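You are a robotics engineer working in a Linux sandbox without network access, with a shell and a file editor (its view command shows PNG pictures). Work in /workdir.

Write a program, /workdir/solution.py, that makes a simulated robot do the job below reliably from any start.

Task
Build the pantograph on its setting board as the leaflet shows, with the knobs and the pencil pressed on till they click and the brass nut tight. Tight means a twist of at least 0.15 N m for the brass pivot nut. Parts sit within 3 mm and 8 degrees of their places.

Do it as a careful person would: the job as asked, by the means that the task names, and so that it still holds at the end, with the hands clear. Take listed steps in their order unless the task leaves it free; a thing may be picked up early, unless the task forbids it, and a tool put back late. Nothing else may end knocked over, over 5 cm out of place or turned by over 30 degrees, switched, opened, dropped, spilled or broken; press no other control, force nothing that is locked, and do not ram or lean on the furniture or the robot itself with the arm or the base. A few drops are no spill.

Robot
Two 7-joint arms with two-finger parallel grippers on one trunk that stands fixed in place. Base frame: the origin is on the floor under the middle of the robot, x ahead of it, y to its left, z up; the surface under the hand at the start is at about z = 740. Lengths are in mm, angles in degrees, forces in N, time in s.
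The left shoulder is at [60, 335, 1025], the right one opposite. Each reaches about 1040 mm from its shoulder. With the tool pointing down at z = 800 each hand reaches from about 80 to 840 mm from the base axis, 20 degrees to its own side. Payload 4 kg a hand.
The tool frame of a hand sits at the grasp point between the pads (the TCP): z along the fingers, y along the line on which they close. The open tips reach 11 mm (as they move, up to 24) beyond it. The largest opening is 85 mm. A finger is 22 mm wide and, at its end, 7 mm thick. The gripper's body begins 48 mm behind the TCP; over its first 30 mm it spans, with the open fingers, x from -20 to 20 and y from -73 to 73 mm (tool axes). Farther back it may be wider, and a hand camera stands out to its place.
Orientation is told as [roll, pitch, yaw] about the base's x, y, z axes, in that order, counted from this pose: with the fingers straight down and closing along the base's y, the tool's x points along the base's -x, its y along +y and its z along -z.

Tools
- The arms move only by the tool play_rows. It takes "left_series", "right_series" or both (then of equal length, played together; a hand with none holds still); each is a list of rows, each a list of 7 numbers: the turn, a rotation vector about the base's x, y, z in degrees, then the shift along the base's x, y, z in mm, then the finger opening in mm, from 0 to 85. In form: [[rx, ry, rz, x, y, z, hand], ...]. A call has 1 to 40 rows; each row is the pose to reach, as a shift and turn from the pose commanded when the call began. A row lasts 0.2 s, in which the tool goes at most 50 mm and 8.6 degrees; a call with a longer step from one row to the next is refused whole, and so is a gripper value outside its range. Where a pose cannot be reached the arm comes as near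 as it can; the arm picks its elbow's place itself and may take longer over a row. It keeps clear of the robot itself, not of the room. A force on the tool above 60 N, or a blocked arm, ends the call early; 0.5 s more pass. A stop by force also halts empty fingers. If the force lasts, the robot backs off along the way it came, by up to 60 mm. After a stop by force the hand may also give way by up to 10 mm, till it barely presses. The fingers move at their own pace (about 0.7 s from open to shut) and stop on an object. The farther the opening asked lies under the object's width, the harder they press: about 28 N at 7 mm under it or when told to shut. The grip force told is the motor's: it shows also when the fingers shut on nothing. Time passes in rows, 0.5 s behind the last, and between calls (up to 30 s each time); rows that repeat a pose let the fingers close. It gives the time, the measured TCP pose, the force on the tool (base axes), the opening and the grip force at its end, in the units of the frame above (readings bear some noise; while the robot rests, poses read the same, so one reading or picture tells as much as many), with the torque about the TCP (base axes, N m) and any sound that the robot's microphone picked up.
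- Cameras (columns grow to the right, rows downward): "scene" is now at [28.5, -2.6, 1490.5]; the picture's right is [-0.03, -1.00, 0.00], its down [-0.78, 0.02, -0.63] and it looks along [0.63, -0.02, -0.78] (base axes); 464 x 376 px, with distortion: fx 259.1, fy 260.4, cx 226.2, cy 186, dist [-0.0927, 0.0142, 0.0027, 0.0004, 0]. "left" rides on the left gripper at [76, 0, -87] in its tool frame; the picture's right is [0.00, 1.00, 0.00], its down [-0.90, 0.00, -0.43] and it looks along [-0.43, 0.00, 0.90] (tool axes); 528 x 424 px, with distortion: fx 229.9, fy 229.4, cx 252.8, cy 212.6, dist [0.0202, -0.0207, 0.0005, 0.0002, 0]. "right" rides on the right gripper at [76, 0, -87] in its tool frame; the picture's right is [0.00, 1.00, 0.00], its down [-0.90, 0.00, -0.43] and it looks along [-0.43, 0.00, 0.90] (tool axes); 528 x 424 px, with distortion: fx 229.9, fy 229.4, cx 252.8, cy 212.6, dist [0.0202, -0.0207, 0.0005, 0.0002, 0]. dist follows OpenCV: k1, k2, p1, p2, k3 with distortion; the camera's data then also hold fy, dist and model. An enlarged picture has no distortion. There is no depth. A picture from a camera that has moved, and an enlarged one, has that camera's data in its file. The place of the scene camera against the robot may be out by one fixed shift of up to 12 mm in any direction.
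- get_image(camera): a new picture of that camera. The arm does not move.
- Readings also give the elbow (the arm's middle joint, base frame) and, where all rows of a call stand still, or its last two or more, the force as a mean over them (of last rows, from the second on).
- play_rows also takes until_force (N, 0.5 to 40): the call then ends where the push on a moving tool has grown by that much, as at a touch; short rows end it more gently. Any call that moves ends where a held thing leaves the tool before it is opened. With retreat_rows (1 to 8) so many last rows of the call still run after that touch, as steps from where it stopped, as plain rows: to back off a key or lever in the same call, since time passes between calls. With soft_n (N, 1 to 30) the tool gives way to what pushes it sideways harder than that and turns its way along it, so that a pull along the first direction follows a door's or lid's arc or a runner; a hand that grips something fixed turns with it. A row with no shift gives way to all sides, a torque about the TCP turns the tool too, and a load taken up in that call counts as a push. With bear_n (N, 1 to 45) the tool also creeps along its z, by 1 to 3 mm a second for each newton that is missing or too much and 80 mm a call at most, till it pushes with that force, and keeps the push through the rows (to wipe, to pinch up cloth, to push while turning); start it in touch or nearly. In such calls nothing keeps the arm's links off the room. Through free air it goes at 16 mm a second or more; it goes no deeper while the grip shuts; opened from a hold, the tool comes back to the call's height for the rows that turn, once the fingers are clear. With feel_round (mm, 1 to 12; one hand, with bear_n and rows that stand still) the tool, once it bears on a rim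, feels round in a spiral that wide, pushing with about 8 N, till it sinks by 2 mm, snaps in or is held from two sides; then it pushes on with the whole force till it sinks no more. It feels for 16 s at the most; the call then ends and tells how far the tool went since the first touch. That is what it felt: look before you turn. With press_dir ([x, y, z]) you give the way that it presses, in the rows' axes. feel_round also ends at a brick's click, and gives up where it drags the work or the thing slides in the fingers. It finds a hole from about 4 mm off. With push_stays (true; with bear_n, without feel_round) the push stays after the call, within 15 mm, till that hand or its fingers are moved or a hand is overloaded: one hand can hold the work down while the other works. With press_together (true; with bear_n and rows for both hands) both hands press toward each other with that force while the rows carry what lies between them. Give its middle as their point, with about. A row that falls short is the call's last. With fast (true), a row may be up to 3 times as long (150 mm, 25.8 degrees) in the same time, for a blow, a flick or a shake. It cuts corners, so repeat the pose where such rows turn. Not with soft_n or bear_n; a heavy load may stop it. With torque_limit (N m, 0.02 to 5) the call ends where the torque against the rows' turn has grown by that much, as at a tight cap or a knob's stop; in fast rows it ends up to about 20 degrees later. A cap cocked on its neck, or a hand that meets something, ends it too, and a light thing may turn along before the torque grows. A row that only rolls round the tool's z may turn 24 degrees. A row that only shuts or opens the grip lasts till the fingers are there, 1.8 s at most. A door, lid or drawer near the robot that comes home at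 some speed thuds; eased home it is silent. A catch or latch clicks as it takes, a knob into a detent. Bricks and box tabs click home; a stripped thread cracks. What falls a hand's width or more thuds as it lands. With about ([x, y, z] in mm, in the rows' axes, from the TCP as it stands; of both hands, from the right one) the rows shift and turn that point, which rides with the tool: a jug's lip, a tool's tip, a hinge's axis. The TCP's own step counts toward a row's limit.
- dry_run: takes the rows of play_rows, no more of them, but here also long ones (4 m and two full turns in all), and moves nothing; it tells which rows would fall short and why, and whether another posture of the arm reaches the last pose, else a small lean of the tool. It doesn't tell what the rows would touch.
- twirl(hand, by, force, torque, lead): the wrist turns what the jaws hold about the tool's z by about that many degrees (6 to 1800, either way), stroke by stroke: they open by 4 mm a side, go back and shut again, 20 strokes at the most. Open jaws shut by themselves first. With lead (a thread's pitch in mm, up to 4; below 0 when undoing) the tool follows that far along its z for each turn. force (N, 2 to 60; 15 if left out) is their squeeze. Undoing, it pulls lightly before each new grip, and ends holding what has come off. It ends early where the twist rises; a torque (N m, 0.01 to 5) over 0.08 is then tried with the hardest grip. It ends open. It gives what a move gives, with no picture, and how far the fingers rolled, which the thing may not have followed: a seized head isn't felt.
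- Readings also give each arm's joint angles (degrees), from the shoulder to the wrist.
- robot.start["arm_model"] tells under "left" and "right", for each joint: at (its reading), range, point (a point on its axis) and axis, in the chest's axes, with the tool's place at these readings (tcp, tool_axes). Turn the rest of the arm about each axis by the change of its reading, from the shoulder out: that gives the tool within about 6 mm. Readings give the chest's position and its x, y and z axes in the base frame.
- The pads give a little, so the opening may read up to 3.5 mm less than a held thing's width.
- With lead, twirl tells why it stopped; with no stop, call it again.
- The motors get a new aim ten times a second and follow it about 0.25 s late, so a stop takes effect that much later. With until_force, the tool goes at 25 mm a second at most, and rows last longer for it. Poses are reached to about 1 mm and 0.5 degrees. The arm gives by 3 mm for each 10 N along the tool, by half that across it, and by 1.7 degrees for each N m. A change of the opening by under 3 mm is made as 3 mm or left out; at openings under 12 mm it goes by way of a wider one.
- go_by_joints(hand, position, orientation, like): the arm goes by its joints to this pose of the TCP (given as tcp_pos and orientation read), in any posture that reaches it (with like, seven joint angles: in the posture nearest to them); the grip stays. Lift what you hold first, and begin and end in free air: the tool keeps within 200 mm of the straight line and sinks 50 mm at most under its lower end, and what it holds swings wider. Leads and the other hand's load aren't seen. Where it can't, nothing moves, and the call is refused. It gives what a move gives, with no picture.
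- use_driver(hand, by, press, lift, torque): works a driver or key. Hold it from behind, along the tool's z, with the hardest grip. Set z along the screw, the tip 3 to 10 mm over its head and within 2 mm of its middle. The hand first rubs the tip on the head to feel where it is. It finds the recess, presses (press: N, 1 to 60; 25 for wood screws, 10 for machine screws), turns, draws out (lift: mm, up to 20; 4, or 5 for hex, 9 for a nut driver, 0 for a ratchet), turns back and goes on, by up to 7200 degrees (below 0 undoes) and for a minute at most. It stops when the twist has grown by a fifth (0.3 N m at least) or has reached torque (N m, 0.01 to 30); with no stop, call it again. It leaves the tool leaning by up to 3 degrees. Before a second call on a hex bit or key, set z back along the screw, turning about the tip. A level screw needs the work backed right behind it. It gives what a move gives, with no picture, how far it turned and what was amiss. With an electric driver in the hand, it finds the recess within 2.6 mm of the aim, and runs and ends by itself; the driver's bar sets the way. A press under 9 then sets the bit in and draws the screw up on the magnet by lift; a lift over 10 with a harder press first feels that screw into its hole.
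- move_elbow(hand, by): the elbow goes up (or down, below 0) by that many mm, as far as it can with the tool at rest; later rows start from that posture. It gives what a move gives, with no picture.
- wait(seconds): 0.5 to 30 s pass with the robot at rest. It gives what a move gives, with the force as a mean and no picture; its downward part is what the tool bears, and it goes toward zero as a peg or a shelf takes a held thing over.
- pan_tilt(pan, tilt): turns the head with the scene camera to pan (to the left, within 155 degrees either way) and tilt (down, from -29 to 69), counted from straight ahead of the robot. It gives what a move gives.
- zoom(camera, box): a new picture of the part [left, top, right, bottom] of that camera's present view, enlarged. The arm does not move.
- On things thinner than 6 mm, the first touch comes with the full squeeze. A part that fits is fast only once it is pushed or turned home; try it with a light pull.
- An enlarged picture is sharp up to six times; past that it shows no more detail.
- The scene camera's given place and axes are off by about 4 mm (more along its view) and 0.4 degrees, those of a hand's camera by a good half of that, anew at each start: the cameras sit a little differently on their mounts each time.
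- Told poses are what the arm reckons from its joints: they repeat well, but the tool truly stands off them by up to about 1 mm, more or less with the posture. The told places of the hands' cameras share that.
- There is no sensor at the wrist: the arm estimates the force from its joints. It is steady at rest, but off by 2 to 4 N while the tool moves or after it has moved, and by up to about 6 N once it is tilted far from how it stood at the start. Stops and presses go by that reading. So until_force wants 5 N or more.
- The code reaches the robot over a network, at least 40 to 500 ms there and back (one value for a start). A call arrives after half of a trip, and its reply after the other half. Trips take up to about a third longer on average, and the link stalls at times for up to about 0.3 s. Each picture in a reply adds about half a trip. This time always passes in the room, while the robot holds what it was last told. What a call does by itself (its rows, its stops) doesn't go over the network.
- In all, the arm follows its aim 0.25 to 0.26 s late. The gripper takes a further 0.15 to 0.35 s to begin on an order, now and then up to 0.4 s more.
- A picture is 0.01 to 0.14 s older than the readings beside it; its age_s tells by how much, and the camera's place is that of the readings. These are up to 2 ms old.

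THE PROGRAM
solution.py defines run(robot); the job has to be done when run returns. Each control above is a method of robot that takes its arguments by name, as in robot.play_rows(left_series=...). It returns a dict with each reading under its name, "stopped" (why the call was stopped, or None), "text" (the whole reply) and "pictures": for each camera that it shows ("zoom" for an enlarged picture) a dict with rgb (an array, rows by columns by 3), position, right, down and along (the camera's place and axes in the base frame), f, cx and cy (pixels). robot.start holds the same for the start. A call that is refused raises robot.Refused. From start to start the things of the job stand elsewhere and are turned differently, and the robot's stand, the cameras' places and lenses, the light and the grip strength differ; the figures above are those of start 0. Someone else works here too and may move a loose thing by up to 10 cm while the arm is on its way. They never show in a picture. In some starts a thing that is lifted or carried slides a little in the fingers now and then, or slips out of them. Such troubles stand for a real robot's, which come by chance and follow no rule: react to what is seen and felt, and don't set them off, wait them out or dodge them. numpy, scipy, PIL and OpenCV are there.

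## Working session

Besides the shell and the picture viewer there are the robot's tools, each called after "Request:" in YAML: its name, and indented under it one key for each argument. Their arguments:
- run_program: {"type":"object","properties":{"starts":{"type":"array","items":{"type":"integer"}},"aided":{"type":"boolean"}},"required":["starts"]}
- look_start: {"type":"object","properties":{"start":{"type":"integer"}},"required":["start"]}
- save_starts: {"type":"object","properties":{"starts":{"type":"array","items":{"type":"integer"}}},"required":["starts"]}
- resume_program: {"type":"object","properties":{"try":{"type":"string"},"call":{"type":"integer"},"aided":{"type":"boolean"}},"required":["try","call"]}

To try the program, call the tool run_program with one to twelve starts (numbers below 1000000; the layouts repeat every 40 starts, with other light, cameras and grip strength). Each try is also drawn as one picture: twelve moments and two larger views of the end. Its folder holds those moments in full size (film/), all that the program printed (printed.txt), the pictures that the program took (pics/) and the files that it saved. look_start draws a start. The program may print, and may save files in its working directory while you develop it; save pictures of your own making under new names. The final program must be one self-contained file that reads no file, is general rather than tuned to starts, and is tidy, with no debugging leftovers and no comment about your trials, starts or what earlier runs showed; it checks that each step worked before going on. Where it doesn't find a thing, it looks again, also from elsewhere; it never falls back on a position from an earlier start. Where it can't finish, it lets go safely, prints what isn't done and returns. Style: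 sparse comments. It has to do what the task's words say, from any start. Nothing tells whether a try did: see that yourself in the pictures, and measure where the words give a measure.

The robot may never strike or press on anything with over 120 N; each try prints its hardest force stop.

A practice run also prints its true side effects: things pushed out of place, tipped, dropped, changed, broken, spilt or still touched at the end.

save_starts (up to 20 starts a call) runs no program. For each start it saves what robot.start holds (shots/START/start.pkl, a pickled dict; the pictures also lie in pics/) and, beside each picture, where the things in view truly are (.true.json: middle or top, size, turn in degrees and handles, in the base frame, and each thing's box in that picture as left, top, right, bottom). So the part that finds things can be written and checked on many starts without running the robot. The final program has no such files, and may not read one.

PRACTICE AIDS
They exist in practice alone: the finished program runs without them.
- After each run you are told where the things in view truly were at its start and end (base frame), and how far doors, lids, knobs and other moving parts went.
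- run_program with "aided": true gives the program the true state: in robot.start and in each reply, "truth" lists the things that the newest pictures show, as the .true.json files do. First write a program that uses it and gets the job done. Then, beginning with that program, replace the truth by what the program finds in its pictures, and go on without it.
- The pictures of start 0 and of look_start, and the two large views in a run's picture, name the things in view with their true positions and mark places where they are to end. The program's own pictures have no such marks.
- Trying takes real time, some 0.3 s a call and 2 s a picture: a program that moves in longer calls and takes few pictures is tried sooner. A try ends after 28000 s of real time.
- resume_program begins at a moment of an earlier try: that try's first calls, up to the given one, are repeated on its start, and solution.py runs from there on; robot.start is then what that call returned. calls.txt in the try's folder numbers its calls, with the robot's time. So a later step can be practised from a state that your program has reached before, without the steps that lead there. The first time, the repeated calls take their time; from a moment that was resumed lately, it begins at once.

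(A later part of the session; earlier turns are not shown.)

```bash
cd /workdir; cat src/00* src/05_dev.py src/10_geom.py src/20_shapes.py 2>/dev/null
```

```text
import pickle as _pickle  # DEV
import numpy as _np  # DEV
_np.set_printoptions(precision=2, suppress=True, linewidth=220)  # DEV
_LOG = {"link": None}  # DEV
def note(*a):  # DEV
    t = _LOG["link"].state["time"] if _LOG["link"] else 0  # DEV
    a = [round(float(x), 2) if isinstance(x, (float, _np.floating)) else x for x in a]  # DEV
    with open("log.txt", "a") as f: print(f"{t:6.1f} #{_LOG.get('n', 0)}", *a, file=f)  # DEV
def keep(tag, views, **more):  # DEV
    d = [dict(rgb=v.rgb, focal=v.focal, centre=v.centre, eye=v.eye, axes=v.axes, told=v.told, tool=getattr(v, "tool", None), opening=getattr(v, "opening", None)) for v in views]  # DEV
    with open("data.pkl", "ab") as f: _pickle.dump(dict(tag=tag, views=d, time=_LOG["link"].state["time"], **more), f)  # DEV
import collections
import functools
import itertools

import cv2
import numpy as np
from scipy.optimize import least_squares
from scipy.spatial.transform import Rotation

UP = np.array([0.0, 0.0, 1.0])


def vec(*values):
    return np.array(values, float)


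def unit(v):
    return v / np.maximum(np.linalg.norm(v, axis=-1, keepdims=True), 1e-12)


def cross(a, b):
    return a[..., [1, 2, 0]] * b[..., [2, 0, 1]] - a[..., [2, 0, 1]] * b[..., [1, 2, 0]]


def turn(axis, degrees):
    return cv2.Rodrigues(unit(np.asarray(axis, float)) * np.radians(degrees))[0]


def turn_of(matrix):
    return Rotation.from_matrix(matrix).as_rotvec(degrees=True)


def angle(a, b):
    return np.degrees(np.arccos(np.clip((unit(a) * unit(b)).sum(-1), -1, 1)))


def heading(v):
    return np.degrees(np.arctan2(v[..., 1], v[..., 0]))


def wrap(degrees):
    return (degrees + 180) % 360 - 180


def excess(value, limit):
    return np.maximum(value - limit, 0)


def frame(axes=None, at=(0, 0, 0)):
    pose = np.eye(4)
    if axes is not None:
        pose[:3, :3] = axes
    pose[:3, 3] = at
    return pose


def shifted(pose, by):
    return frame(at=by) @ pose


def apply(pose, points):
    return np.asarray(points, float) @ pose[:3, :3].T + pose[:3, 3]


def inverse(pose):
    return frame(pose[:3, :3].T, -pose[:3, :3].T @ pose[:3, 3])


def level_pose(x, y, z, yaw):
    return frame(turn(UP, yaw), (x, y, z))


def axes_along(z):
    x = unit(cross(vec(0, 1, 0) if abs(z[1]) < 0.9 else vec(1, 0, 0), z))
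    return np.column_stack([x, cross(z, x), z])


def circle(count):
    t = (np.arange(count) + 0.5) * 2 * np.pi / count
    return np.column_stack([np.cos(t), np.sin(t), 0 * t])


def ring(centre, radius, spacing=1.2):
    """Points and tangents of a level circle."""
    c = circle(max(10, int(2 * np.pi * radius / spacing)))
    return np.asarray(centre, float) + radius * c, cross(UP, c)


class Turned:
    """A solid of revolution about z, with its origin at the middle of its height."""

    def __init__(self, profile, bores=(), grips=()):
        r, z = np.array(profile, float).T
        self.half = z[-1] / 2
        self.r, self.z = r, z - self.half
        self.steps = self.z + 1e-4 * np.arange(len(z))
        self.radius = r.max()
        self.reach = np.hypot(self.r, self.z).max()
        self.bores = [(radius, height - self.half) for radius, height in bores]
        self.spins = np.array([level_pose(0, 0, 0, yaw) for yaw in range(0, 360, 15)])
        self.slants, self.offsets = range(0, 181, 15), (0, -4, 4, -8, 8)
        self.grips = [((np.arange(low, high, 0.5) + 0.25 - self.half)[:, None] * UP, radius, 0.0)
                      for low, high, radius in grips]
        circles = [c for c in zip(self.r, self.z) if c[0] > 1] + self.bores
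        rings = [ring((0, 0, height), radius) for radius, height in circles]
        self.ring_points, self.ring_tangents = map(np.vstack, zip(*rings))
        flanks = []
        for r0, z0, r1, z1 in zip(self.r, self.z, self.r[1:], self.z[1:]):
            count = int(np.ceil((z1 - z0) / 1.2))
            for t in (np.arange(count) + 0.5) / max(count, 1):
                flanks.append((r0 + t * (r1 - r0), z0 + t * (z1 - z0), (r1 - r0) / (z1 - z0)))
        self.flanks = np.array(flanks).T
        self.skin = np.vstack([ring((0, 0, h), radius, 2.0)[0] for radius, h, _ in flanks] + [self.ring_points])

    def contains(self, points, margin=0.0):
        radius = np.interp(points[..., 2], self.steps, self.r, left=-9, right=-9)
        return np.hypot(points[..., 0], points[..., 1]) < radius + margin

    def outline(self, eye):
        """Points and tangents of all edges that may show from the eye."""
        r, z, slope = self.flanks
        cosine = (r + slope * (eye[2] - z)) / max(np.hypot(*eye[:2]), 1e-6)
        r, z, slope, cosine = (a[np.abs(cosine) < 1] for a in (r, z, slope, cosine))
        points, tangents = [self.ring_points], [self.ring_tangents]
        for side in (-1, 1):
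            t = np.arctan2(eye[1], eye[0]) + side * np.arccos(cosine)
            points.append(np.column_stack([r * np.cos(t), r * np.sin(t), z]))
            tangents.append(np.column_stack([slope * np.cos(t), slope * np.sin(t), 1 + 0 * t]))
        return np.vstack(points), np.vstack(tangents)


class Bar:
    """A flat bar along x, with its origin in the middle; the pencil's socket stands on its -x end."""

    def __init__(self, length, holes, socket=False):
        self.extent = vec(length / 2, 10, 4)
        self.half, self.reach, self.socket = 4.0, length / 2 + 1, socket
        self.spins = np.array([level_pose(0, 0, 0, yaw) for yaw in ((0,) if socket else (0, 180))])
        self.slants, self.offsets = range(-30, 31, 10), (0,)
        flank = np.array([(x, 0, z) for x in (-9, -3, 3, 9) for z in np.linspace(-3.4, 3.4, 6)])
        self.grips = [(flank + (x, 0, 0), 10, abs(x) / 25) for x in (0, -18, 18, -32, 32, -50, 50)]
        edges = [ring((x, 0, z), 3.5, 0.7) for x in holes for z in (-4, 4)]
        for z, side in itertools.product((-4, 4), (-1, 1)):
            for first, along, count in ((vec(0, 10 * side, z), 0, length // 4), (vec(side * length / 2, 0, z), 1, 14)):
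                way = np.eye(3)[along]
                points = first + np.linspace(-0.95, 0.95, count)[:, None] * way * self.extent
                edges.append((points, np.tile(way, (count, 1))))
        self.skin = box_points(-self.extent, self.extent, 2.0)
        if socket:
            edges += [ring(SOCKET_AT + z * UP, radius) for radius, z in ((3.9, 0), (9, 0), (9, -12))]
            self.skin = np.vstack([self.skin, ring(SOCKET_AT, 9)[0], ring(SOCKET_AT, 6)[0]])
        self.points, self.tangents = map(np.vstack, zip(*edges))

    def contains(self, points, margin=0.0):
        inside = (np.abs(points) < self.extent + margin).all(-1)
        if self.socket:
            off = points - SOCKET_AT
            inside |= (np.hypot(off[..., 0], off[..., 1]) < 9 + margin) & (np.abs(off[..., 2] + 6) < 6 + margin)
        return inside

    def outline(self, eye):
        return self.points, self.tangents


def box_points(low, high, spacing):
    """Points on the faces of a box."""
    ranges = [np.linspace(a, b, int(np.ceil((b - a) / spacing)) + 1) for a, b in zip(low, high)]
    points = np.stack(np.meshgrid(*ranges), -1).reshape(-1, 3)
    return points[((points == low) | (points == high)).any(1)]


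def visible_edges(shape, pose, eye):
    local = apply(inverse(pose), eye)
    points, tangents = shape.outline(local)
    along = points[:, None] + unit(local - points)[:, None] * SIGHT_STEPS[:, None]
    free = ~shape.contains(along, -0.05).any(1)
    return apply(pose, points[free]), tangents[free] @ pose[:3, :3].T


SIGHT_STEPS = np.geomspace(0.4, 45, 14)
SOCKET_AT = vec(-110, 0, 16)
STEM = [(6, 13), (11, 13), (11, 25), (3, 25), (3, 46.7), (1.6, 48.2)]
STEM_GRIPS = [(13, 25, 11), (28, 46.5, 3)]
GLIDE = Turned([(4, 0), (6, 2)] + STEM, grips=STEM_GRIPS)
TRACER = Turned([(0.5, 0), (6, 7)] + STEM, grips=STEM_GRIPS)
KNOB = Turned([(8.95, 0), (8.95, 12), (7, 14)], bores=[(3.15, 0)], grips=[(0, 12, 9)])
NUT = Turned([(7, 0), (7, 4), (13.8, 4), (13.8, 14)], bores=[(3.25, 0), (3.25, 14)], grips=[(4, 14, 14)])
PENCIL = Turned([(0.5, 0), (3.5, 10), (3.5, 53), (7, 53), (7, 67), (3.5, 67), (3.5, 93.4)], grips=[(53, 67, 7)])
POST = Turned([(16, 0), (11, 12), (3, 12), (3, 26.5), (1.8, 28)])
LONG_BAR = Bar(246, (-110, 0, 110))
PENCIL_BAR = Bar(246, (0, 110), socket=True)
SHORT_BAR = Bar(136, (-55, 55))
```

```bash
cd /workdir; cat src/30_vision.py src/40_arm.py
```

```text
class View:
    """An undistorted picture with the place of its camera."""

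    BINS = 12

    def __init__(self, rgb, focal, centre, hidden=None):
        self.rgb, self.focal, self.centre, self.hidden = rgb, focal, centre, hidden
        self.told = self.eye = self.axes = None
        self.size = vec(rgb.shape[1], rgb.shape[0])
        self.smooth = cv2.GaussianBlur(rgb.astype(np.float32), (0, 0), 1.3)
        level = np.sqrt(cv2.GaussianBlur(self.smooth, (0, 0), 2.0) + 6)
        gx = cv2.Sobel(self.smooth, cv2.CV_32F, 1, 0, scale=1 / 8) / level
        gy = cv2.Sobel(self.smooth, cv2.CV_32F, 0, 1, scale=1 / 8) / level
        self.tensor = np.dstack([(gx * gx).sum(2), (gx * gy).sum(2), (gy * gy).sum(2)])
        self.noise = 5 * float(np.percentile(self.tensor[..., 0] + self.tensor[..., 2], 40)) + 2e-3

    def place(self, camera):
        self.eye, self.axes = camera[:3, 3], camera[:3, :3].T

    def project(self, points):
        q = (points - self.eye) @ self.axes.T
        return self.centre + self.focal * q[..., :2] / np.maximum(q[..., 2:], 1.0)

    def ray(self, pixels):
        flat = (np.asarray(pixels, float) - self.centre) / self.focal
        return np.concatenate([flat, np.ones_like(flat[..., :1])], -1) @ self.axes

    def on_level(self, pixels, z):
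        rays = self.ray(pixels)
        return self.eye + rays * (z - self.eye[2]) / rays[..., 2:]

    def scale(self, point):
        """Pixels to the millimetre at a point."""
        return self.focal / max((point - self.eye) @ self.axes[2], 1.0)

    def shows(self, points, border=4):
        pixels = self.project(points)
        inside = ((pixels > border) & (pixels < self.size - 1 - border)).all(-1)
        return inside if self.hidden is None else inside & ~self.hidden(points)

    @staticmethod
    def sample(image, pixels):
        p = np.asarray(pixels, np.float32)
        p = p.reshape(1, -1, 2) if p.ndim == 2 else p
        out = cv2.remap(image, p[..., 0], p[..., 1], cv2.INTER_LINEAR, borderMode=cv2.BORDER_REPLICATE)
        return out[0] if np.ndim(pixels) == 2 else out

    def normals(self, points, tangents):
        pixels = self.project(points)
        along = unit(self.project(points + 0.05 * tangents) - pixels)
        return pixels, np.column_stack([-along[:, 1], along[:, 0]])

    def edginess(self, tensor, nx, ny):
        across = tensor[..., 0] * nx * nx + 2 * tensor[..., 1] * nx * ny + tensor[..., 2] * ny * ny
        along = tensor[..., 0] + tensor[..., 2] - across
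        return across, across / (across + 5 * along + self.noise)

    def nearest_edges(self, pixels, normals, width):
        """Offset along the normal to the likeliest edge near each pixel, and its weight in 0..1."""
        offsets = np.arange(-np.ceil(2.5 * width) - 2, np.ceil(2.5 * width) + 3)
        tensor = self.sample(self.tensor, pixels[:, None] + offsets[:, None] * normals[:, None])
        power, quality = self.edginess(tensor, normals[:, :1], normals[:, 1:])
        power = np.sqrt(np.maximum(power, 0))
        before, middle, after = power[:, :-2], power[:, 1:-1], power[:, 2:]
        fine = offsets[1:-1] + 0.5 * (after - before) / np.maximum(2 * middle - before - after, 1e-9)
        crest = (middle >= before) & (middle > after)
        weight = crest * quality[:, 1:-1] * np.exp(-0.5 * np.minimum((fine / width) ** 2, 50))
        best = np.arange(len(pixels)), (weight * middle ** 0.3).argmax(1)
        return np.where(crest[best], fine[best], 0), weight[best]

    def direction_maps(self, cell, pad):
        """Coarse maps of edge evidence, one for each edge direction."""
        maps = []
        for t in np.arange(self.BINS) * np.pi / self.BINS:
            quality = self.edginess(self.tensor, np.cos(t), np.sin(t))[1].astype(np.float32)
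            small = cv2.resize(quality, None, fx=1 / cell, fy=1 / cell, interpolation=cv2.INTER_AREA)
            small = cv2.GaussianBlur(cv2.dilate(small, np.ones((2, 2))), (0, 0), 0.9)
            small = cv2.warpAffine(small, np.float32([[1, 0, -0.5], [0, 1, -0.5]]), small.shape[::-1])
            maps.append(np.pad(small - 0.5 * cv2.GaussianBlur(small, (0, 0), 6), pad))
        return np.array(maps)


def seen_edges(view, shape, pose):
    points, tangents = visible_edges(shape, pose, view.eye)
    keep = view.shows(points)
    return points[keep], tangents[keep]


def match(views, shape, pose, width=0.3):
    """The share of a shape's edges that the pictures bear out."""
    found = total = 0.0
    for view in views:
        points, tangents = seen_edges(view, shape, pose)
        if len(points):
            pixels = max(width * view.scale(pose[:3, 3]), 0.9)
            found += view.nearest_edges(*view.normals(points, tangents), pixels)[1].sum()
            total += len(points)
    return found / max(total, 40)


def refine(views, shape, pose, widths=(1.5, 1.2, 0.9, 0.7, 0.5, 0.4, 0.3, 0.3), freedom=np.eye(6)):
    """Pulls a pose onto the edges in the pictures. The columns of freedom span the allowed (shift, turn)."""
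    for width in widths:
        rows, errors = [], []
        for view in views:
            points, tangents = seen_edges(view, shape, pose)
            if not len(points):
                continue
            scale = view.scale(pose[:3, 3])
            pixels, normals = view.normals(points, tangents)
            offset, weight = view.nearest_edges(pixels, normals, max(width * scale, 0.9))
            q = (points - view.eye) @ view.axes.T
            slope = np.column_stack([normals, -(normals * q[:, :2]).sum(1) / q[:, 2]])
            slope = slope @ view.axes * view.focal / q[:, 2:]
            root = np.sqrt(weight) / max(scale, 3.0)
            rows.append(np.hstack([slope, cross(points - pose[:3, 3], slope) / 10]) * root[:, None])
            errors.append(offset * root)
        if not rows:
            break
        design = np.vstack(rows) @ freedom
        normal = design.T @ design + 0.05 * np.eye(design.shape[1])
        step = freedom @ np.linalg.solve(normal, design.T @ np.concatenate(errors))
        pose = frame(cv2.Rodrigues(step[3:] / 10)[0] @ pose[:3, :3], pose[:3, 3] + step[:3])
    return pose


def sphere_axes(step):
    """Frames whose z axes cover all directions."""
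    for tilt in np.linspace(0, 180, 2 * int(round(90 / step)) + 1):
        count = max(1, int(round(360 * np.sin(np.radians(tilt)) / step)))
        for towards in circle(count):
            yield axes_along(towards * np.sin(np.radians(tilt)) + UP * np.cos(np.radians(tilt)))


def coarse_search(views, shape, centre, orientations, shifts):
    """For each orientation the best of the shifts from the centre, as (score, pose), best first."""
    prepared = []
    for view in views:
        cell = max(0.8 * view.scale(centre), 1.0)
        moves = np.round((view.project(centre + shifts) - view.project(centre)) / cell).astype(int)
        span = np.abs(moves).max()
        windows = np.lib.stride_tricks.sliding_window_view(
            view.direction_maps(cell, span + 1), (2 * span + 1,) * 2, axis=(1, 2))
        prepared.append((view, cell, moves + span, windows))
    results = []
    for axes in orientations:
        total, count = np.zeros(len(shifts), np.float32), 0
        for view, cell, moves, windows in prepared:
            points, tangents = seen_edges(view, shape, frame(axes, centre))
            stride = max(1, len(points) // 70)
            pixels, normals = view.normals(points[::stride], tangents[::stride])
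            bins = np.round(np.arctan2(normals[:, 1], normals[:, 0]) / np.pi * View.BINS).astype(int)
            column, row = ((pixels + 0.5) / cell).astype(int).T + 1
            total += stride * windows[bins % View.BINS, row, column].sum(0)[moves[:, 1], moves[:, 0]]
            count += stride * len(pixels)
        results.append((total.max() / max(count, 40), frame(axes, centre + shifts[total.argmax()])))
    return sorted(results, key=lambda r: -r[0])


def box_of_shifts(x, y, z, step=1.0):
    ranges = (np.arange(-extent, extent + step / 2, step) for extent in (x, y, z))
    return np.stack(np.meshgrid(*ranges), -1).reshape(-1, 3)


class Trouble(Exception):
    """A step did not go as planned."""


TOOL_DOWN = np.diag([-1.0, 1.0, -1.0])
CAMERA_AT = vec(76, 0, -87)
WRIST_AT = vec(0, 0, -310)


def tool_axes(yaw, pitch=0.0, roll=0.0):
    return Rotation.from_euler("xyz", [roll, pitch, yaw], degrees=True).as_matrix() @ TOOL_DOWN


def tool_angles(pose):
    return Rotation.from_matrix(pose[:3, :3] @ TOOL_DOWN).as_euler("xyz", degrees=True)


def tip_of(opening):
    """How far the fingertips stand beyond the TCP."""
    return np.sqrt(57.15 ** 2 - (opening / 2 - 4.9) ** 2) - 32.6


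def finger_boxes(opening):
    """Low and high corners of the boxes that make up the fingers, in the tool frame."""
    gap, tip = opening / 2, tip_of(opening)
    finger = [((-11, gap, tip - 38), (11, gap + 7.5, tip)),
              ((-8, gap, tip - 44), (8, gap + 12, tip - 10)),
              ((-8, gap, tip - 44), (8, gap + 17, tip - 22)),
              ((-15, gap, tip - 66), (15, gap + 30, tip - 38))]
    return np.array(finger + [((a[0], -b[1], a[2]), (b[0], -a[1], b[2])) for a, b in finger], float)


HAND_BOXES = np.array([((-20, -73, -110), (20, 73, -48)),
                       ((-42, -42, -340), (42, 42, -78)),
                       ((56, -20, -122), (100, 20, -74)),
                       ((0, -48, -185), (82, 48, -135))], float)


def behind_gripper(points, eye, opening):
    """Which points of the tool frame the gripper hides from the eye."""
    boxes = np.vstack([finger_boxes(opening), HAND_BOXES[:1]]) + np.array([[-0.6], [0.6]])
    sight = (points - eye)[..., None, None, :]
    reach = (boxes - eye) / np.where(np.abs(sight) < 1e-9, 1e-9, sight)
    enter, leave = reach.min(-2).max(-1), reach.max(-2).min(-1)
    return ((enter < leave) & (enter < 1) & (leave > 0)).any(-1)


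def around(centre, radius):
    return centre + radius * np.vstack([np.eye(3), -np.eye(3)])


class Link:
    """The connection to the robot, with its newest readings."""

    def __init__(self, robot):
        self.robot = robot
        self.state = dict(robot.start)
        _LOG["link"] = self  # DEV

    def call(self, name, **arguments):
        _t = __import__("time").time()  # DEV
        try:
            reply = getattr(self.robot, name)(**arguments)
        except self.robot.Refused as why:
            raise Trouble(f"{name} was refused: {why}")
        self.state.update(reply)
        _LOG["n"] = _LOG.get("n", 0) + 1  # DEV
        _LOG.setdefault("real", {}).setdefault(name, []).append(__import__("time").time() - _t)  # DEV
        _extra = {k: v for k, v in reply.items() if k not in _LOG.setdefault("keys", set(self.robot.start)) and not any(w in k for w in ("joints allow", "taken", "times; it", "mean force", "stopped in row"))}  # DEV
        if _extra or reply.get("stopped"): note("  >", name, (reply.get("stopped") or "").split("; the commanded")[0].replace("the force on the tool changed by as much as was asked", "touch"), _extra or "")  # DEV
        return reply


class Camera:
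    """One of the robot's cameras, with the correction of its mount and the place of the base in the world."""

    def __init__(self, link, name):
        self.link, self.name = link, name
        self.lens = link.robot.start["pictures"][name]
        self.size = vec(*self.lens["rgb"].shape[1::-1])
        self.error, self.base = np.zeros(6), np.eye(4)

    @staticmethod
    def told(picture):
        return frame(np.array([picture["right"], picture["down"], picture["along"]]).T, picture["position"])

    def correction(self):
        return frame(cv2.Rodrigues(np.radians(self.error[3:]))[0], self.error[:3])

    def place(self, view):
        view.place(self.base @ view.told @ self.correction())

    def shoot(self, pose, points, hidden=None):
        """An enlarged picture of the points, as far as they are in view from this pose of the camera."""
        q = apply(inverse(pose), points)
        flat = np.clip(q[:, :2] / np.maximum(q[:, 2:], 1), -1.3, 1.3)
        r2 = (flat ** 2).sum(1, keepdims=True)
        k1, k2 = self.lens.get("dist", (0, 0))[:2]
        pixels = vec(self.lens["cx"], self.lens["cy"]) + self.lens["f"] * flat * (1 + k1 * r2 + k2 * r2 ** 2)
        low, high = np.clip(pixels.min(0), 0, self.size), np.clip(pixels.max(0), 0, self.size)
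        half = self.size * np.clip(((high - low) / self.size).max(), 1 / 6, 1) / 2
        middle = np.clip((low + high) / 2, half, self.size - half)
        box = np.r_[middle - half, middle + half].round(2).tolist()
        picture = self.link.call("zoom", camera=self.name, box=box)["pictures"]["zoom"]
        view = View(picture["rgb"], picture["f"], vec(picture["cx"], picture["cy"]), hidden)
        view.told = self.told(picture)
        self.place(view)
        return view


class Arm:
    """One arm. All poses are in the world frame, which is the setting board's once that is found."""

    def __init__(self, link, name):
        self.link, self.name = link, name
        self.side = 1 if name == "left" else -1
        start = link.robot.start
        model = start["arm_model"][name]
        chest = frame(np.array(start["chest axes"]).T, start["chest position"])
        self.zero = np.array(model["at"], float)
        self.limits = np.array(model["range"], float).T
        self.pivots = apply(chest, model["point"])
        self.spindles = unit(np.array(model["axis"]) @ chest[:3, :3].T)
        self.zero_tool = chest @ frame(np.array(model["tool_axes"]).T, model["tcp"])
        self.camera, self.offset = Camera(link, name), np.zeros(3)
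        self.mount = frame((inverse(self.pose) @ Camera.told(self.camera.lens))[:3, :3], CAMERA_AT)
        self.opening = float(np.clip(self.width, 0, 85))
        self.aim = None

    def read(self, what):
        return self.link.state[f"{self.name}_{what}"]

    @property
    def base(self):
        return self.camera.base @ frame(at=self.offset)

    @property
    def pose(self):
        roll, pitch, yaw = self.read("orientation")
        return self.base @ frame(tool_axes(yaw, pitch, roll), self.read("tcp_pos"))

    @property
    def joints(self):
        return np.array(self.read("joint angles"), float)

    @property
    def width(self):
        return float(self.read("gripper_width"))

    @property
    def force(self):
        return self.base[:3, :3] @ np.array(self.read("ft_force"), float)

    @property
    def shoulder(self):
        return apply(self.base, self.pivots[1])

    def easy_yaw(self, point):
        """The yaw at which the wrist is mid-range; the camera is then on the far side."""
        return heading(point - self.shoulder) + 172 * self.side

    def strain(self, poses):
        """A rough price for holding the tool at each pose; infinite out of reach."""
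        wrist = poses[..., :3, :3] @ WRIST_AT + poses[..., :3, 3] - self.shoulder
        stretch, outward = np.linalg.norm(wrist, axis=-1), unit(wrist)
        sag = np.arccos(np.clip((stretch ** 2 + 314 ** 2 - 421 ** 2) / (2 * 314 * stretch), -1, 1))[..., None]
        forearm = outward * np.cos(sag) - unit(UP - outward[..., 2:] * outward) * np.sin(sag)
        bend = angle(forearm, poses[..., :3, 2])
        twist = np.abs(wrap(heading(-poses[..., :3, 0]) - self.easy_yaw(poses[..., :3, 3])))
        price = (excess(stretch, 660) / 20 + excess(30, bend) / 8 + excess(bend, 95) / 5
                 + (twist / 90) ** 2 + excess(twist, 135) / 5)
        return np.where((stretch > 275) & (stretch < 722), price, np.inf)

    def forward(self, joints):
        """The tool's pose in the base frame and the Jacobian at these joint angles."""
        axes, shift, pivots, spindles = np.eye(3), np.zeros(3), np.empty((7, 3)), np.empty((7, 3))
        for i, change in enumerate(np.radians(joints - self.zero)):
            pivots[i], spindles[i] = axes @ self.pivots[i] + shift, axes @ self.spindles[i]
            step = cv2.Rodrigues(spindles[i] * change)[0]
            axes, shift = step @ axes, step @ (shift - pivots[i]) + pivots[i]
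        pose = frame(axes, shift) @ self.zero_tool
        return pose, np.vstack([cross(spindles, pose[:3, 3] - pivots).T, 300 * spindles.T])

    def between(self, start, goal, speed=45.0, spin=8.0):
        """Poses from start to goal, turning the way round that the wrist allows."""
        ends = []
        for pose in (start, goal):
            angles, easy = tool_angles(pose), self.easy_yaw(pose[:3, 3])
            ends.append(np.r_[pose[:3, 3], angles[:2], easy + wrap(angles[2] - easy)])
        change = ends[1] - ends[0]
        swing = np.hypot(np.linalg.norm(change[3:]), np.sqrt(abs(change[3] * change[5])))
        count = int(np.ceil(max(np.linalg.norm(change[:3]) / speed, swing / spin, 1)))
        steps = ends[0] + np.arange(1, count + 1)[:, None] / count * change
        axes = Rotation.from_euler("xyz", steps[:, 3:], degrees=True).as_matrix() @ TOOL_DOWN
        return [frame(a, s[:3]) for a, s in zip(axes, steps)]

    def predict(self, goals, joints=None):
        """The joint angles after following the goals by least joint motion, or None if that fails."""
        joints = self.joints if joints is None else joints
        low = np.minimum(self.limits[0] + vec(5, 5, 5, 14, 5, 5, 5), joints - 1)
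        high = np.maximum(self.limits[1] - 5, joints + 1)
        pose, jacobian = self.forward(joints)
        to_base = inverse(self.base)
        for goal in goals:
            for aim in self.between(self.base @ pose, goal):
                aim = to_base @ aim
                for _ in range(6):
                    spin = cv2.Rodrigues(aim[:3, :3] @ pose[:3, :3].T)[0][:, 0]
                    miss = np.concatenate([aim[:3, 3] - pose[:3, 3], 300 * spin])
                    if np.linalg.norm(miss) < 2:
                        break
                    step = jacobian.T @ np.linalg.solve(jacobian @ jacobian.T + 100 * np.eye(6), miss)
                    joints = joints + np.degrees(step)
                    pose, jacobian = self.forward(joints)
                else:
                    return None
                if (joints < low).any() or (joints > high).any():
                    return None
        return joints

    def play(self, poses, opening=None, **options):
        if opening is not None:
            self.opening = float(np.clip(opening, 0, 85))
        here, axes = self.pose, self.base[:3, :3]
        # Rows count from the commanded pose. Making up half of a small miss converges without hunting.
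        if self.aim is not None:
            here = (here + self.aim) / 2 if np.abs(self.aim - here).max() < 1.8 else self.aim
        rows = [[*(turn_of(p[:3, :3] @ here[:3, :3].T) @ axes).tolist(),
                 *((p[:3, 3] - here[:3, 3]) @ axes).tolist(), self.opening] for p in poses]
        reply = self.link.call("play_rows", **{f"{self.name}_series": rows}, **options)
        self.aim = None if reply["stopped"] or "out of reach" in reply["text"] else poses[-1]
        return reply

    def stay(self, rows=1, **options):
        if options:
            self.aim = None
        return self.link.call("play_rows", **{f"{self.name}_series": [[0] * 6 + [self.opening]] * rows}, **options)

    def move(self, *goals, opening=None, speed=45.0, spin=8.0):
        """Moves through the goals with a short halt at each."""
        poses = []
        for start, goal in zip((self.pose,) + goals, goals):
            upright = np.linalg.norm((goal - start)[:2, 3]) < 10
            poses += self.between(start, goal, min(speed, 28) if upright else speed, spin) + [goal]
        while poses:
            far = [np.linalg.norm(turn_of(p[:3, :3] @ self.pose[:3, :3].T)) > 160 for p in poses[:40]]
            count = max(far.index(True), 1) if any(far) else 40
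            stopped = self.play(poses[:count], opening)["stopped"]
            if stopped:
                raise Trouble(f"the {self.name} arm was stopped: {stopped}")
            miss, poses = inverse(poses[:count][-1]) @ self.pose, poses[count:]
            if np.linalg.norm(miss[:3, 3]) > 6 or np.linalg.norm(turn_of(miss[:3, :3])) > 3:
                self.aim = None
                raise Trouble(f"the {self.name} arm fell short")

    def feel(self, goal, force, speed=5.0, **options):
        """Moves slowly toward the goal until something pushes back with that force."""
        speed = max(speed, np.linalg.norm((goal - self.pose)[:3, 3]) / 39)
        return self.play(self.between(self.pose, goal, speed), until_force=force, **options)

    def fingers(self, opening):
        self.opening = float(np.clip(opening, 0, 85))
        self.stay()

    def rest_joints(self, outward):
        """An elbow-up posture with the hand high and pointing down, swung outward by that angle."""
        return vec(-outward - 12, 18, -12, 92, 4, 70, 0)

    def drifted(self):
        """Whether the elbow has wandered far from its place above the line from shoulder to wrist."""
        line = unit(apply(self.pose, WRIST_AT) - self.shoulder)
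        elbow = apply(self.base, self.read("elbow")) - self.shoulder
        return angle(elbow - (elbow @ line) * line, UP - line[2] * line) > 45 or abs(self.joints[4]) > 110

    def take_posture(self, joints):
        pose, self.aim = self.forward(joints)[0], None
        self.link.call("go_by_joints", hand=self.name, position=pose[:3, 3].tolist(),
                       orientation=tool_angles(pose).tolist(), like=joints.tolist())

    def offset_in(self, view):
        """How far the tool's place as the camera tells it lies from the arm's own reading."""
        return (view.told @ inverse(self.mount))[:3, 3] - self.read("tcp_pos")

    def shoot(self, points):
        mount, to_tool = self.mount @ self.camera.correction(), inverse(self.pose)
        opening = max(self.width, 0.0)
        view = self.camera.shoot(self.pose @ mount, points,
                                 lambda p: behind_gripper(apply(to_tool, p), mount[:3, 3], opening))
        view.tool, view.opening = self.pose, self.width  # DEV
        return view
```

```bash
cd /workdir; cat src/50_board.py src/55_world.py src/60_cell.py src/65_find.py
```

```text
# The kit, in the frame of the setting board: origin at the middle of its top, x away from the robot.
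BOARD_TOP = 772.0
TRAY, TABLE = -20.0, -32.0
TRACER_AT, LEFT_AT, APEX_AT = vec(-70, 0, 0), vec(14.85, 70, 0), vec(99.7, 0, 0)
RIGHT_AT, PENCIL_AT, PIVOT_AT = vec(14.85, -70, 0), vec(-70, -140, 0), vec(-70, 140, 0)
HOLES = np.array([TRACER_AT, LEFT_AT, APEX_AT, RIGHT_AT, PENCIL_AT])
HOLE_RADIUS, PIN_TOP = 6.3, 35.2


def top_down(view, xs, ys, z):
    """The picture laid out on a level plane, rows along x, and where it holds."""
    grid = np.stack([*np.meshgrid(xs, ys, indexing="ij"), np.full((len(xs), len(ys)), z)], -1)
    pixels = view.project(grid)
    return view.sample(view.rgb, pixels).astype(np.float32), ((pixels > 0) & (pixels < view.size - 1)).all(-1)


def find_board(view, middle, extent, yaws):
    """How clearly the setting board's five dark holes show, and its pose by them."""
    xs, ys = (np.arange(-extent - 160, extent + 161) + m for m in middle[:2])
    image, valid = top_down(view, xs, ys, middle[2])
    grey = cv2.GaussianBlur(np.log(image.mean(2) + 10), (0, 0), 1.8)
    rim = np.min([np.roll(grey, np.round(c[:2] * 11.5).astype(int), (0, 1)) for c in circle(12)], 0)
    spots = np.clip(rim - grey, 0, 0.6) * cv2.erode(valid.astype(np.uint8), np.ones((25, 25)))
    spots = cv2.GaussianBlur(spots, (0, 0), 1.5)
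    count = 2 * extent + 1
    best = (0.0, None)
    for yaw in yaws:
        corners = np.round(HOLES @ turn(UP, yaw).T).astype(int) + 160
        score = np.mean([spots[i:i + count, j:j + count] for i, j, _ in corners], 0) / 0.6
        i, j = np.unravel_index(score.argmax(), score.shape)
        if score[i, j] > best[0]:
            best = (score[i, j], level_pose(xs[160 + i], ys[160 + j], middle[2], yaw))
    return best


def hole_pixel(view, centre, radius=HOLE_RADIUS, widths=(2.0, 1.2, 0.7, 0.4, 0.4)):
    """Where a level hole's middle shows, found from its rim, or None."""
    centre = np.array(centre, float)
    for width in widths:
        points, tangents = ring(centre, radius, radius / 7)
        if view.shows(points).mean() < 0.9:
            return None
        pixels, normals = view.normals(points, tangents)
        offset, weight = view.nearest_edges(pixels, normals, max(width * view.scale(centre), 0.9))
        design = np.column_stack([normals, np.ones(len(points))]) * np.sqrt(weight)[:, None]
        step = np.linalg.solve(design.T @ design + 0.1 * np.eye(3), design.T @ (offset * np.sqrt(weight)))
        centre = view.on_level(view.project(centre) + step[:2], centre[2])
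    return view.project(centre) if weight.mean() > 0.4 else None


def calibrate(camera, views, spread, board_spread):
    """Corrects a camera's mount, and the place of the base in the board's frame, by the holes in the views."""
    seen = []
    for view in views:
        score, rough = find_board(view, np.zeros(3), 26, np.arange(-2, 2.1))
        for hole in HOLES if score > 0.3 else ():
            pixel = hole_pixel(view, apply(rough, hole))
            if pixel is not None:
                seen.append((view, hole, pixel))
    if len(seen) < 2.5 * len(views):
        raise Trouble("the holes of the setting board do not show")
    base = camera.base
    slack = np.r_[[spread] * 3, [spread / 8] * 3, board_spread]

    def misses(values):
        camera.error, camera.base = values[:6], level_pose(*values[6:]) @ base
        for view in views:
            camera.place(view)
        off = [(view.project(hole) - pixel) / view.scale(hole) / 0.3 for view, hole, pixel in seen]
        return np.r_[np.ravel(off), values / slack]

    fit = least_squares(misses, np.zeros(10), loss="soft_l1")
    misses(fit.x)
    note("cal", camera.name, len(seen), fit.x, inverse(camera.base)[:3, 3], np.sqrt(np.mean(fit.fun[:-10] ** 2)) * 0.3)  # DEV


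def fixed_boxes():
    """The tray with its furniture, as (x0, x1, y0, y1, top)."""
    boxes = [(-180, 130, -420, 420, TRAY), (-120, 120, -175, 175, 0),
             (-135, 85, 360, 390, -2), (89, 111, -311, -289, 36)]
    for side in (-1, 1):
        boxes += [(x - 4, x + 4, side * y - 19, side * y + 19, -8)
                  for x, y in ((-110, 225), (60, 225), (-60, 290), (10, 290))]
        boxes += [(x - 14, x + 14, side * 170 - 14, side * 170 + 14, -10) for x in (-115, 115)]
    return np.array(boxes + [(x - 3, x + 3, -388, -382, -15) for x in np.linspace(-135, 95, 5)], float)


FIXED = fixed_boxes()
WELLS = [(x, 375, 6.5, -18) for x in (-115, -55, 5, 65)] + [(100, -300, 4, -19)]
WELLS += [(x, y, HOLE_RADIUS, -16) for x, y, _ in HOLES]
HOLDER_AT = vec(100, -300, 36)
LOOSE_TOP = TRAY + 2 * GLIDE.half
REST_AT = PENCIL_AT + 0.305 * (RIGHT_AT - PENCIL_AT)
SKIN_OF_HAND = np.vstack([box_points(low, high, 11) for low, high in HAND_BOXES])


class Part:
    """A part of the kit whose pose is known."""

    def __init__(self, shape, pose):
        self.shape, self.pose = shape, pose
        self.mounted, self.moves = False, 0

    @property
    def at(self):
        return self.pose[:3, 3]

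    @property
    def tilt(self):
        return angle(self.pose[:3, 2], UP)


class Ground:
    """A map of heights over the table, with all parts on it but one."""

    CORNER, CELLS = vec(-420, -800), (900, 1600)

    def __init__(self, parts, without=None):
        self.heights = np.full(self.CELLS, TABLE, np.float32)
        for x0, x1, y0, y1, top in FIXED:
            (i0, j0), (i1, j1) = self.cells(np.array([[x0, y0], [x1, y1]])).T
            np.maximum(self.heights[i0:i1, j0:j1], top, out=self.heights[i0:i1, j0:j1])
        for x, y, radius, bottom in WELLS:
            cv2.circle(self.heights, self.cells(vec(x, y))[::-1].tolist(), int(radius), bottom, -1)
        # The leaflet leans back from somewhere behind the tray.
        (i0, j0), (_, j1) = self.cells(np.array([[134, -260], [134, 260]])).T
        self.heights[i0:, j0:j1] = np.minimum(TABLE + 15 + 1.7 * np.arange(self.CELLS[0] - i0), 245)[:, None]
        self.add(apply(level_pose(*REST_AT, heading(RIGHT_AT - PENCIL_AT)), box_points((-8, -9, 0), (8, 9, 20), 2)))
        self.add(POST.skin + PIVOT_AT + POST.half * UP)
        for part in parts:
            if part is not without:
                self.add(apply(part.pose, part.shape.skin))
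        self.grown = {}

    def cells(self, points):
        index = np.round(points[..., :2] - self.CORNER).astype(int)
        return np.moveaxis(np.clip(index, 0, np.array(self.CELLS) - 1), -1, 0)

    def add(self, points):
        for step in ((0, 0, 0), (0.6, 0.6, 0), (-0.6, 0.6, 0), (0.6, -0.6, 0), (-0.6, -0.6, 0)):
            np.maximum.at(self.heights, tuple(self.cells(points + step)), points[:, 2].astype(np.float32))

    def over(self, points, margin=0):
        """How high the points are over all that stands within the margin of them."""
        if margin not in self.grown:
            disc = cv2.getStructuringElement(cv2.MORPH_ELLIPSE if margin < 6 else cv2.MORPH_RECT, (2 * margin + 1,) * 2)
            self.grown[margin] = cv2.dilate(self.heights, disc)
        return points[..., 2] - self.grown[margin][tuple(self.cells(points))]

    def squeeze(self, tool, openings):
        """A price for how little room the gripper has at a pose; infinite where it would touch."""
        if self.over(apply(tool, SKIN_OF_HAND), 10).min() < 6:
            return np.inf
        fingers = apply(tool, np.vstack([skin_of_fingers(round(w)) for w in openings]))
        return min(price + clearance_price(self.over(fingers, margin).min())
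                   for margin, price in ((5, 0.0), (3, 1.0), (2, 3.0), (1, 7.0)))

    def open_spots(self):
        """Level places on the tray and the board, as (point, distance to the nearest edge)."""
        level = cv2.morphologyEx(self.heights, cv2.MORPH_GRADIENT, np.ones((3, 3))) < 0.5
        room = cv2.distanceTransform(level.astype(np.uint8), cv2.DIST_L2, 3)
        grid = np.stack(np.meshgrid(np.arange(-170, 121, 10.0), np.arange(-410, 411, 10.0)), -1).reshape(-1, 2)
        index = tuple(self.cells(grid))
        return [(vec(*xy, z), float(r)) for xy, z, r in zip(grid, self.heights[index], room[index])
                if r > 19 and (abs(z) < 0.1 or abs(z - TRAY) < 0.1)]


def clearance_price(height):
    return np.where(height > 1.2, 0.8 * excess(3.5, height), np.inf)


@functools.lru_cache(maxsize=None)
def skin_of_fingers(opening):
    boxes = finger_boxes(opening)
    points = np.vstack([box_points(low, high, 3 if high[2] > tip_of(opening) - 1 else 6) for low, high in boxes])
    return points[points[:, 2] > -50]


def route(arm, ground, start, goal, opening, load=None):
    """Waypoints up, across and down, as low as is safe. The load is given as points in the tool frame."""
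    points = np.vstack([skin_of_fingers(round(opening))[::3], SKIN_OF_HAND[::2]] + ([] if load is None else [load]))

    def free(first, last):
        swept = np.array([apply(pose, points) for pose in [first] + arm.between(first, last, 15, 5)])
        return swept[..., 2].min() > LOOSE_TOP + 8 and ground.over(swept, 12).min() > 10

    if np.linalg.norm((goal - start)[:2, 3]) < 4 and np.abs(goal - start)[:3, :3].max() < 0.03 or free(start, goal):
        return [goal]
    for rise in (0, 10, 20, 30, 45, 60, 80, 100, 130, 170, 220):
        height = max(start[2, 3], goal[2, 3]) + rise
        first, last = (shifted(pose, (height - pose[2, 3]) * UP) for pose in (start, goal))
        if free(first, last):
            return [p for p, end in ((first, start), (last, goal)) if p[2, 3] > end[2, 3] + 1] + [goal]
    raise Trouble("there is no free way")


def eye_pose(arm, target, distance, sideways, lean, ahead, twist=0):
    """A tool pose with the camera at that distance from the target, so many degrees to its side and beyond it."""
    bearing = turn(UP, heading(target - arm.shoulder))
    axes = turn(bearing[:, 1], -lean) @ tool_axes(arm.easy_yaw(target) + twist)
    eye = target + distance * bearing @ unit(vec(np.tan(np.radians(ahead)), np.tan(np.radians(sideways)), 1))
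    return frame(axes, eye - axes @ CAMERA_AT)


class Cell:
    """The robot and what it knows of the table. One arm works at a time while the other is parked."""

    PARKED = 45

    def __init__(self, robot):
        self.link = Link(robot)
        self.arms = [Arm(self.link, name) for name in ("left", "right")]
        self.scene = Camera(self.link, "scene")
        self.parts, self.working, self.held, self.grip = [], None, None, None

    def ground(self, without=None):
        return Ground(self.parts, without or self.held)

    def way(self, arm, goal):
        load = None if self.held is None else apply(self.grip, self.held.shape.skin[::5])
        return route(arm, self.ground(), arm.pose, goal, max(arm.opening, arm.width), load)

    def rest(self, arm, outward=0):
        """Takes the hand up and away, and the arm back to its elbow-up posture."""
        joints = arm.rest_joints(outward)
        pose = arm.base @ arm.forward(joints)[0]
        inward = unit((arm.shoulder - arm.pose[:3, 3]) * (1, 1, 0))
        rise = max(170 - arm.pose[2, 3], 0) * UP
        for goal in (pose, shifted(arm.pose, rise + 90 * inward), shifted(arm.pose, rise)):
            try:
                way = self.way(arm, goal)
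                if arm.predict(way) is not None:
                    arm.move(*way)
                    break
            except Trouble as why:
                note("rest:", why)  # DEV
                continue
        if np.abs(arm.joints - joints).max() > 20:
            arm.take_posture(joints)

    def park(self):
        if self.working:
            self.rest(self.working, self.PARKED)
        self.working = None

    def use(self, arm):
        if self.working is not arm:
            self.park()
            self.working = arm

    def go(self, arm, goal, opening=None, then=()):
        """Moves to the goal clear of everything, in a posture from which the later poses can be reached too."""
        self.use(arm)
        way = self.way(arm, goal)
        if arm.predict(way + list(then)) is None or arm.drifted() and self.held is None:
            note("reset", arm.joints)  # DEV
            self.rest(arm)
            way = self.way(arm, goal)
            if arm.predict(way) is None:
                raise Trouble(f"the {arm.name} arm does not reach there")
        if opening is not None and len(way) > 1 and arm.pose[2, 3] < way[0][2, 3]:
            arm.move(way.pop(0))
        arm.move(*way, opening=opening)

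    def scene_view(self, points):
        return self.scene.shoot(self.scene.base @ self.head, points)

    def locate_board(self):
        for arm in self.arms:
            arm.take_posture(arm.rest_joints(self.PARKED))
        for tilt in (52, 46, 58):
            self.link.call("pan_tilt", pan=0, tilt=tilt)
            self.head = Camera.told(self.link.call("get_image", camera="scene")["pictures"]["scene"])
            view = self.scene_view(np.array([(x, y, BOARD_TOP) for x in (400, 880) for y in (-360, 360)]))
            score, board = find_board(view, vec(640, 0, BOARD_TOP), 220, np.arange(-25, 25.1))
            if score > 0.55:
                for camera in [self.scene] + [arm.camera for arm in self.arms]:
                    camera.base = inverse(board)
                return
        raise Trouble("the setting board does not show")

    def calibrate(self):
        self.locate_board()
        holes = np.vstack([around(hole, 30) for hole in HOLES])
        overview = self.scene_view(holes)
        for arm in self.arms[::-1]:
            views, offsets = [], []
            for sideways, lean, ahead, twist in ((20, 20, 0, 0), (-20, 20, -5, 0), (0, 20, -10, -75),
                                                 (0, 45, -25, 0), (0, 20, -10, 75)):
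                pose = eye_pose(arm, vec(5, -30, 0), 280, sideways * arm.side, lean, ahead, twist * arm.side)
                try:
                    self.go(arm, pose, opening=85)
                    views.append(arm.shoot(holes))
                    offsets.append(arm.offset_in(views[-1]))
                except Trouble as why:
                    note("cal view:", why)  # DEV
                    continue
            calibrate(arm.camera, views, 2.5, [20, 20, 1.5, 2])
            arm.offset, arm.aim = np.mean(offsets, 0), None
            note("  offset", arm.offset, np.std(offsets, 0), "board", inverse(arm.base)[:3, 3])  # DEV
            keep("cal", views)  # DEV
        self.scene.base = self.arms[0].camera.base
        calibrate(self.scene, [overview], 8, [0.1, 0.1, 0.1, 0.02])

    def views_of(self, at, radius, ahead=12):
        """Two pictures of a place by the hand that gets there best, from either side."""
        ground, choices = self.ground(), []
        for arm in self.arms:
            pair = []
            for side in (-1, 1):
                options = []
                for sideways, lean in itertools.product((24, 13, 35), (0, 10, 20, 30, 40)):
                    pose = eye_pose(arm, at, 240 + radius / 2, side * sideways, lean, ahead - lean)
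                    price = arm.strain(pose) + lean / 20 + abs(sideways - 24) / 8
                    options.append((price + 3 * ground.squeeze(pose, [85]), pose))
                pair.append(min(options, key=lambda option: option[0]))
            price = pair[0][0] + pair[1][0] - 2.0 * (arm is self.working) - arm.side * at[1] / 100
            choices.append((price, arm, [pose for _, pose in pair]))
        price, arm, poses = min(choices, key=lambda choice: choice[0])
        if not np.isfinite(price):
            raise Trouble("no hand gets a view of that place")
        views = []
        for pose in sorted(poses, key=lambda p: np.linalg.norm((p - arm.pose)[:3, 3])):
            self.go(arm, pose, opening=85)
            views.append(arm.shoot(around(at, radius)))
        return views


LEVEL = np.eye(6)[:, [0, 1]]
LEVEL_AND_YAW = np.eye(6)[:, [0, 1, 5]]


def tidy_pose(shape, pose):
    """Takes a slight tilt for none, and turns a round part's x axis downhill."""
    axes, tilt = pose[:3, :3], angle(pose[:3, 2], UP)
    if isinstance(shape, Bar):
        if tilt > 135 and not shape.socket:
            return tidy_pose(shape, pose @ frame(turn((1, 0, 0), 180)))
        return level_pose(*pose[:3, 3], heading(axes[:, 0])) if tilt < 1.5 else pose
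    tilt = 0 if tilt < 3.5 else 180 if tilt > 176.5 else tilt
    return level_pose(*pose[:3, 3], heading(axes[:, 2]) if tilt % 180 else 0) @ frame(turn((0, 1, 0), tilt))


def best_fit(views, shape, rough):
    """The pose near a rough one that the pictures bear out best, as (match, pose)."""
    if isinstance(shape, Bar):
        orientations = [turn(UP, yaw) @ rough[:3, :3] for yaw in np.arange(-8, 8.1)]
        guesses = coarse_search(views, shape, rough[:3, 3], orientations, box_of_shifts(14, 14, 8))[:5]
    else:
        guesses = coarse_search(views, shape, rough[:3, 3], sphere_axes(13), box_of_shifts(16, 16, 16))[:24]
    poses = [refine(views, shape, pose) for _, pose in guesses]
    score, pose = max(((match(views, shape, pose), pose) for pose in poses), key=lambda fit: fit[0])
    return score, tidy_pose(shape, refine(views, shape, pose, (0.5, 0.4, 0.3, 0.3)))


def examine(cell, shape, rough, ahead=12):
    views = cell.views_of(rough[:3, 3], shape.reach + 25, ahead)
    score, pose = best_fit(views, shape, rough)
    note("examine", NAMES[shape], rough[:3, 3], "->", pose[:3, 3], "tilt", angle(pose[:3, 2], UP), "score", score)  # DEV
    keep("examine", views, shape=NAMES[shape], rough=rough, pose=pose, score=score)  # DEV
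    return score, pose


NAMES = {GLIDE: "white glide", TRACER: "red tracer", KNOB: "pivot knob", NUT: "brass pivot nut",
         PENCIL: "collared pencil", LONG_BAR: "plain long bar", SHORT_BAR: "short bar", PENCIL_BAR: "pencil bar"}
KIT = {GLIDE: 3, TRACER: 1, KNOB: 4, NUT: 1, PENCIL: 1, LONG_BAR: 1, SHORT_BAR: 2, PENCIL_BAR: 1}


def candidates(cell, shape, truth):
    found = []
    for t in truth:
        if t["name"] == NAMES[shape]:
            at = apply(cell.scene.base, t["centre"]) - (6 * UP if shape is PENCIL_BAR else 0)
            found.append(level_pose(*at, t["yaw"] + 180))
    return found


def survey(cell, shapes):
    """Finds the loose parts of these shapes that are not yet known."""
    cell.park()
    truth = cell.scene_view(np.array([(x, y, TRAY) for x in (-260, 260) for y in (-560, 560)])) and cell.link.state["truth"]
    rough = [(shape, pose) for shape in shapes for pose in candidates(cell, shape, truth)]
    for shape, pose in sorted(rough, key=lambda r: -r[1][1, 3]):
        if any(part.shape is shape and np.linalg.norm(part.at - pose[:3, 3]) < 12 for part in cell.parts):
            continue
        score, pose = examine(cell, shape, pose)
        if score > 0.3:
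            cell.parts.append(Part(shape, pose))
```

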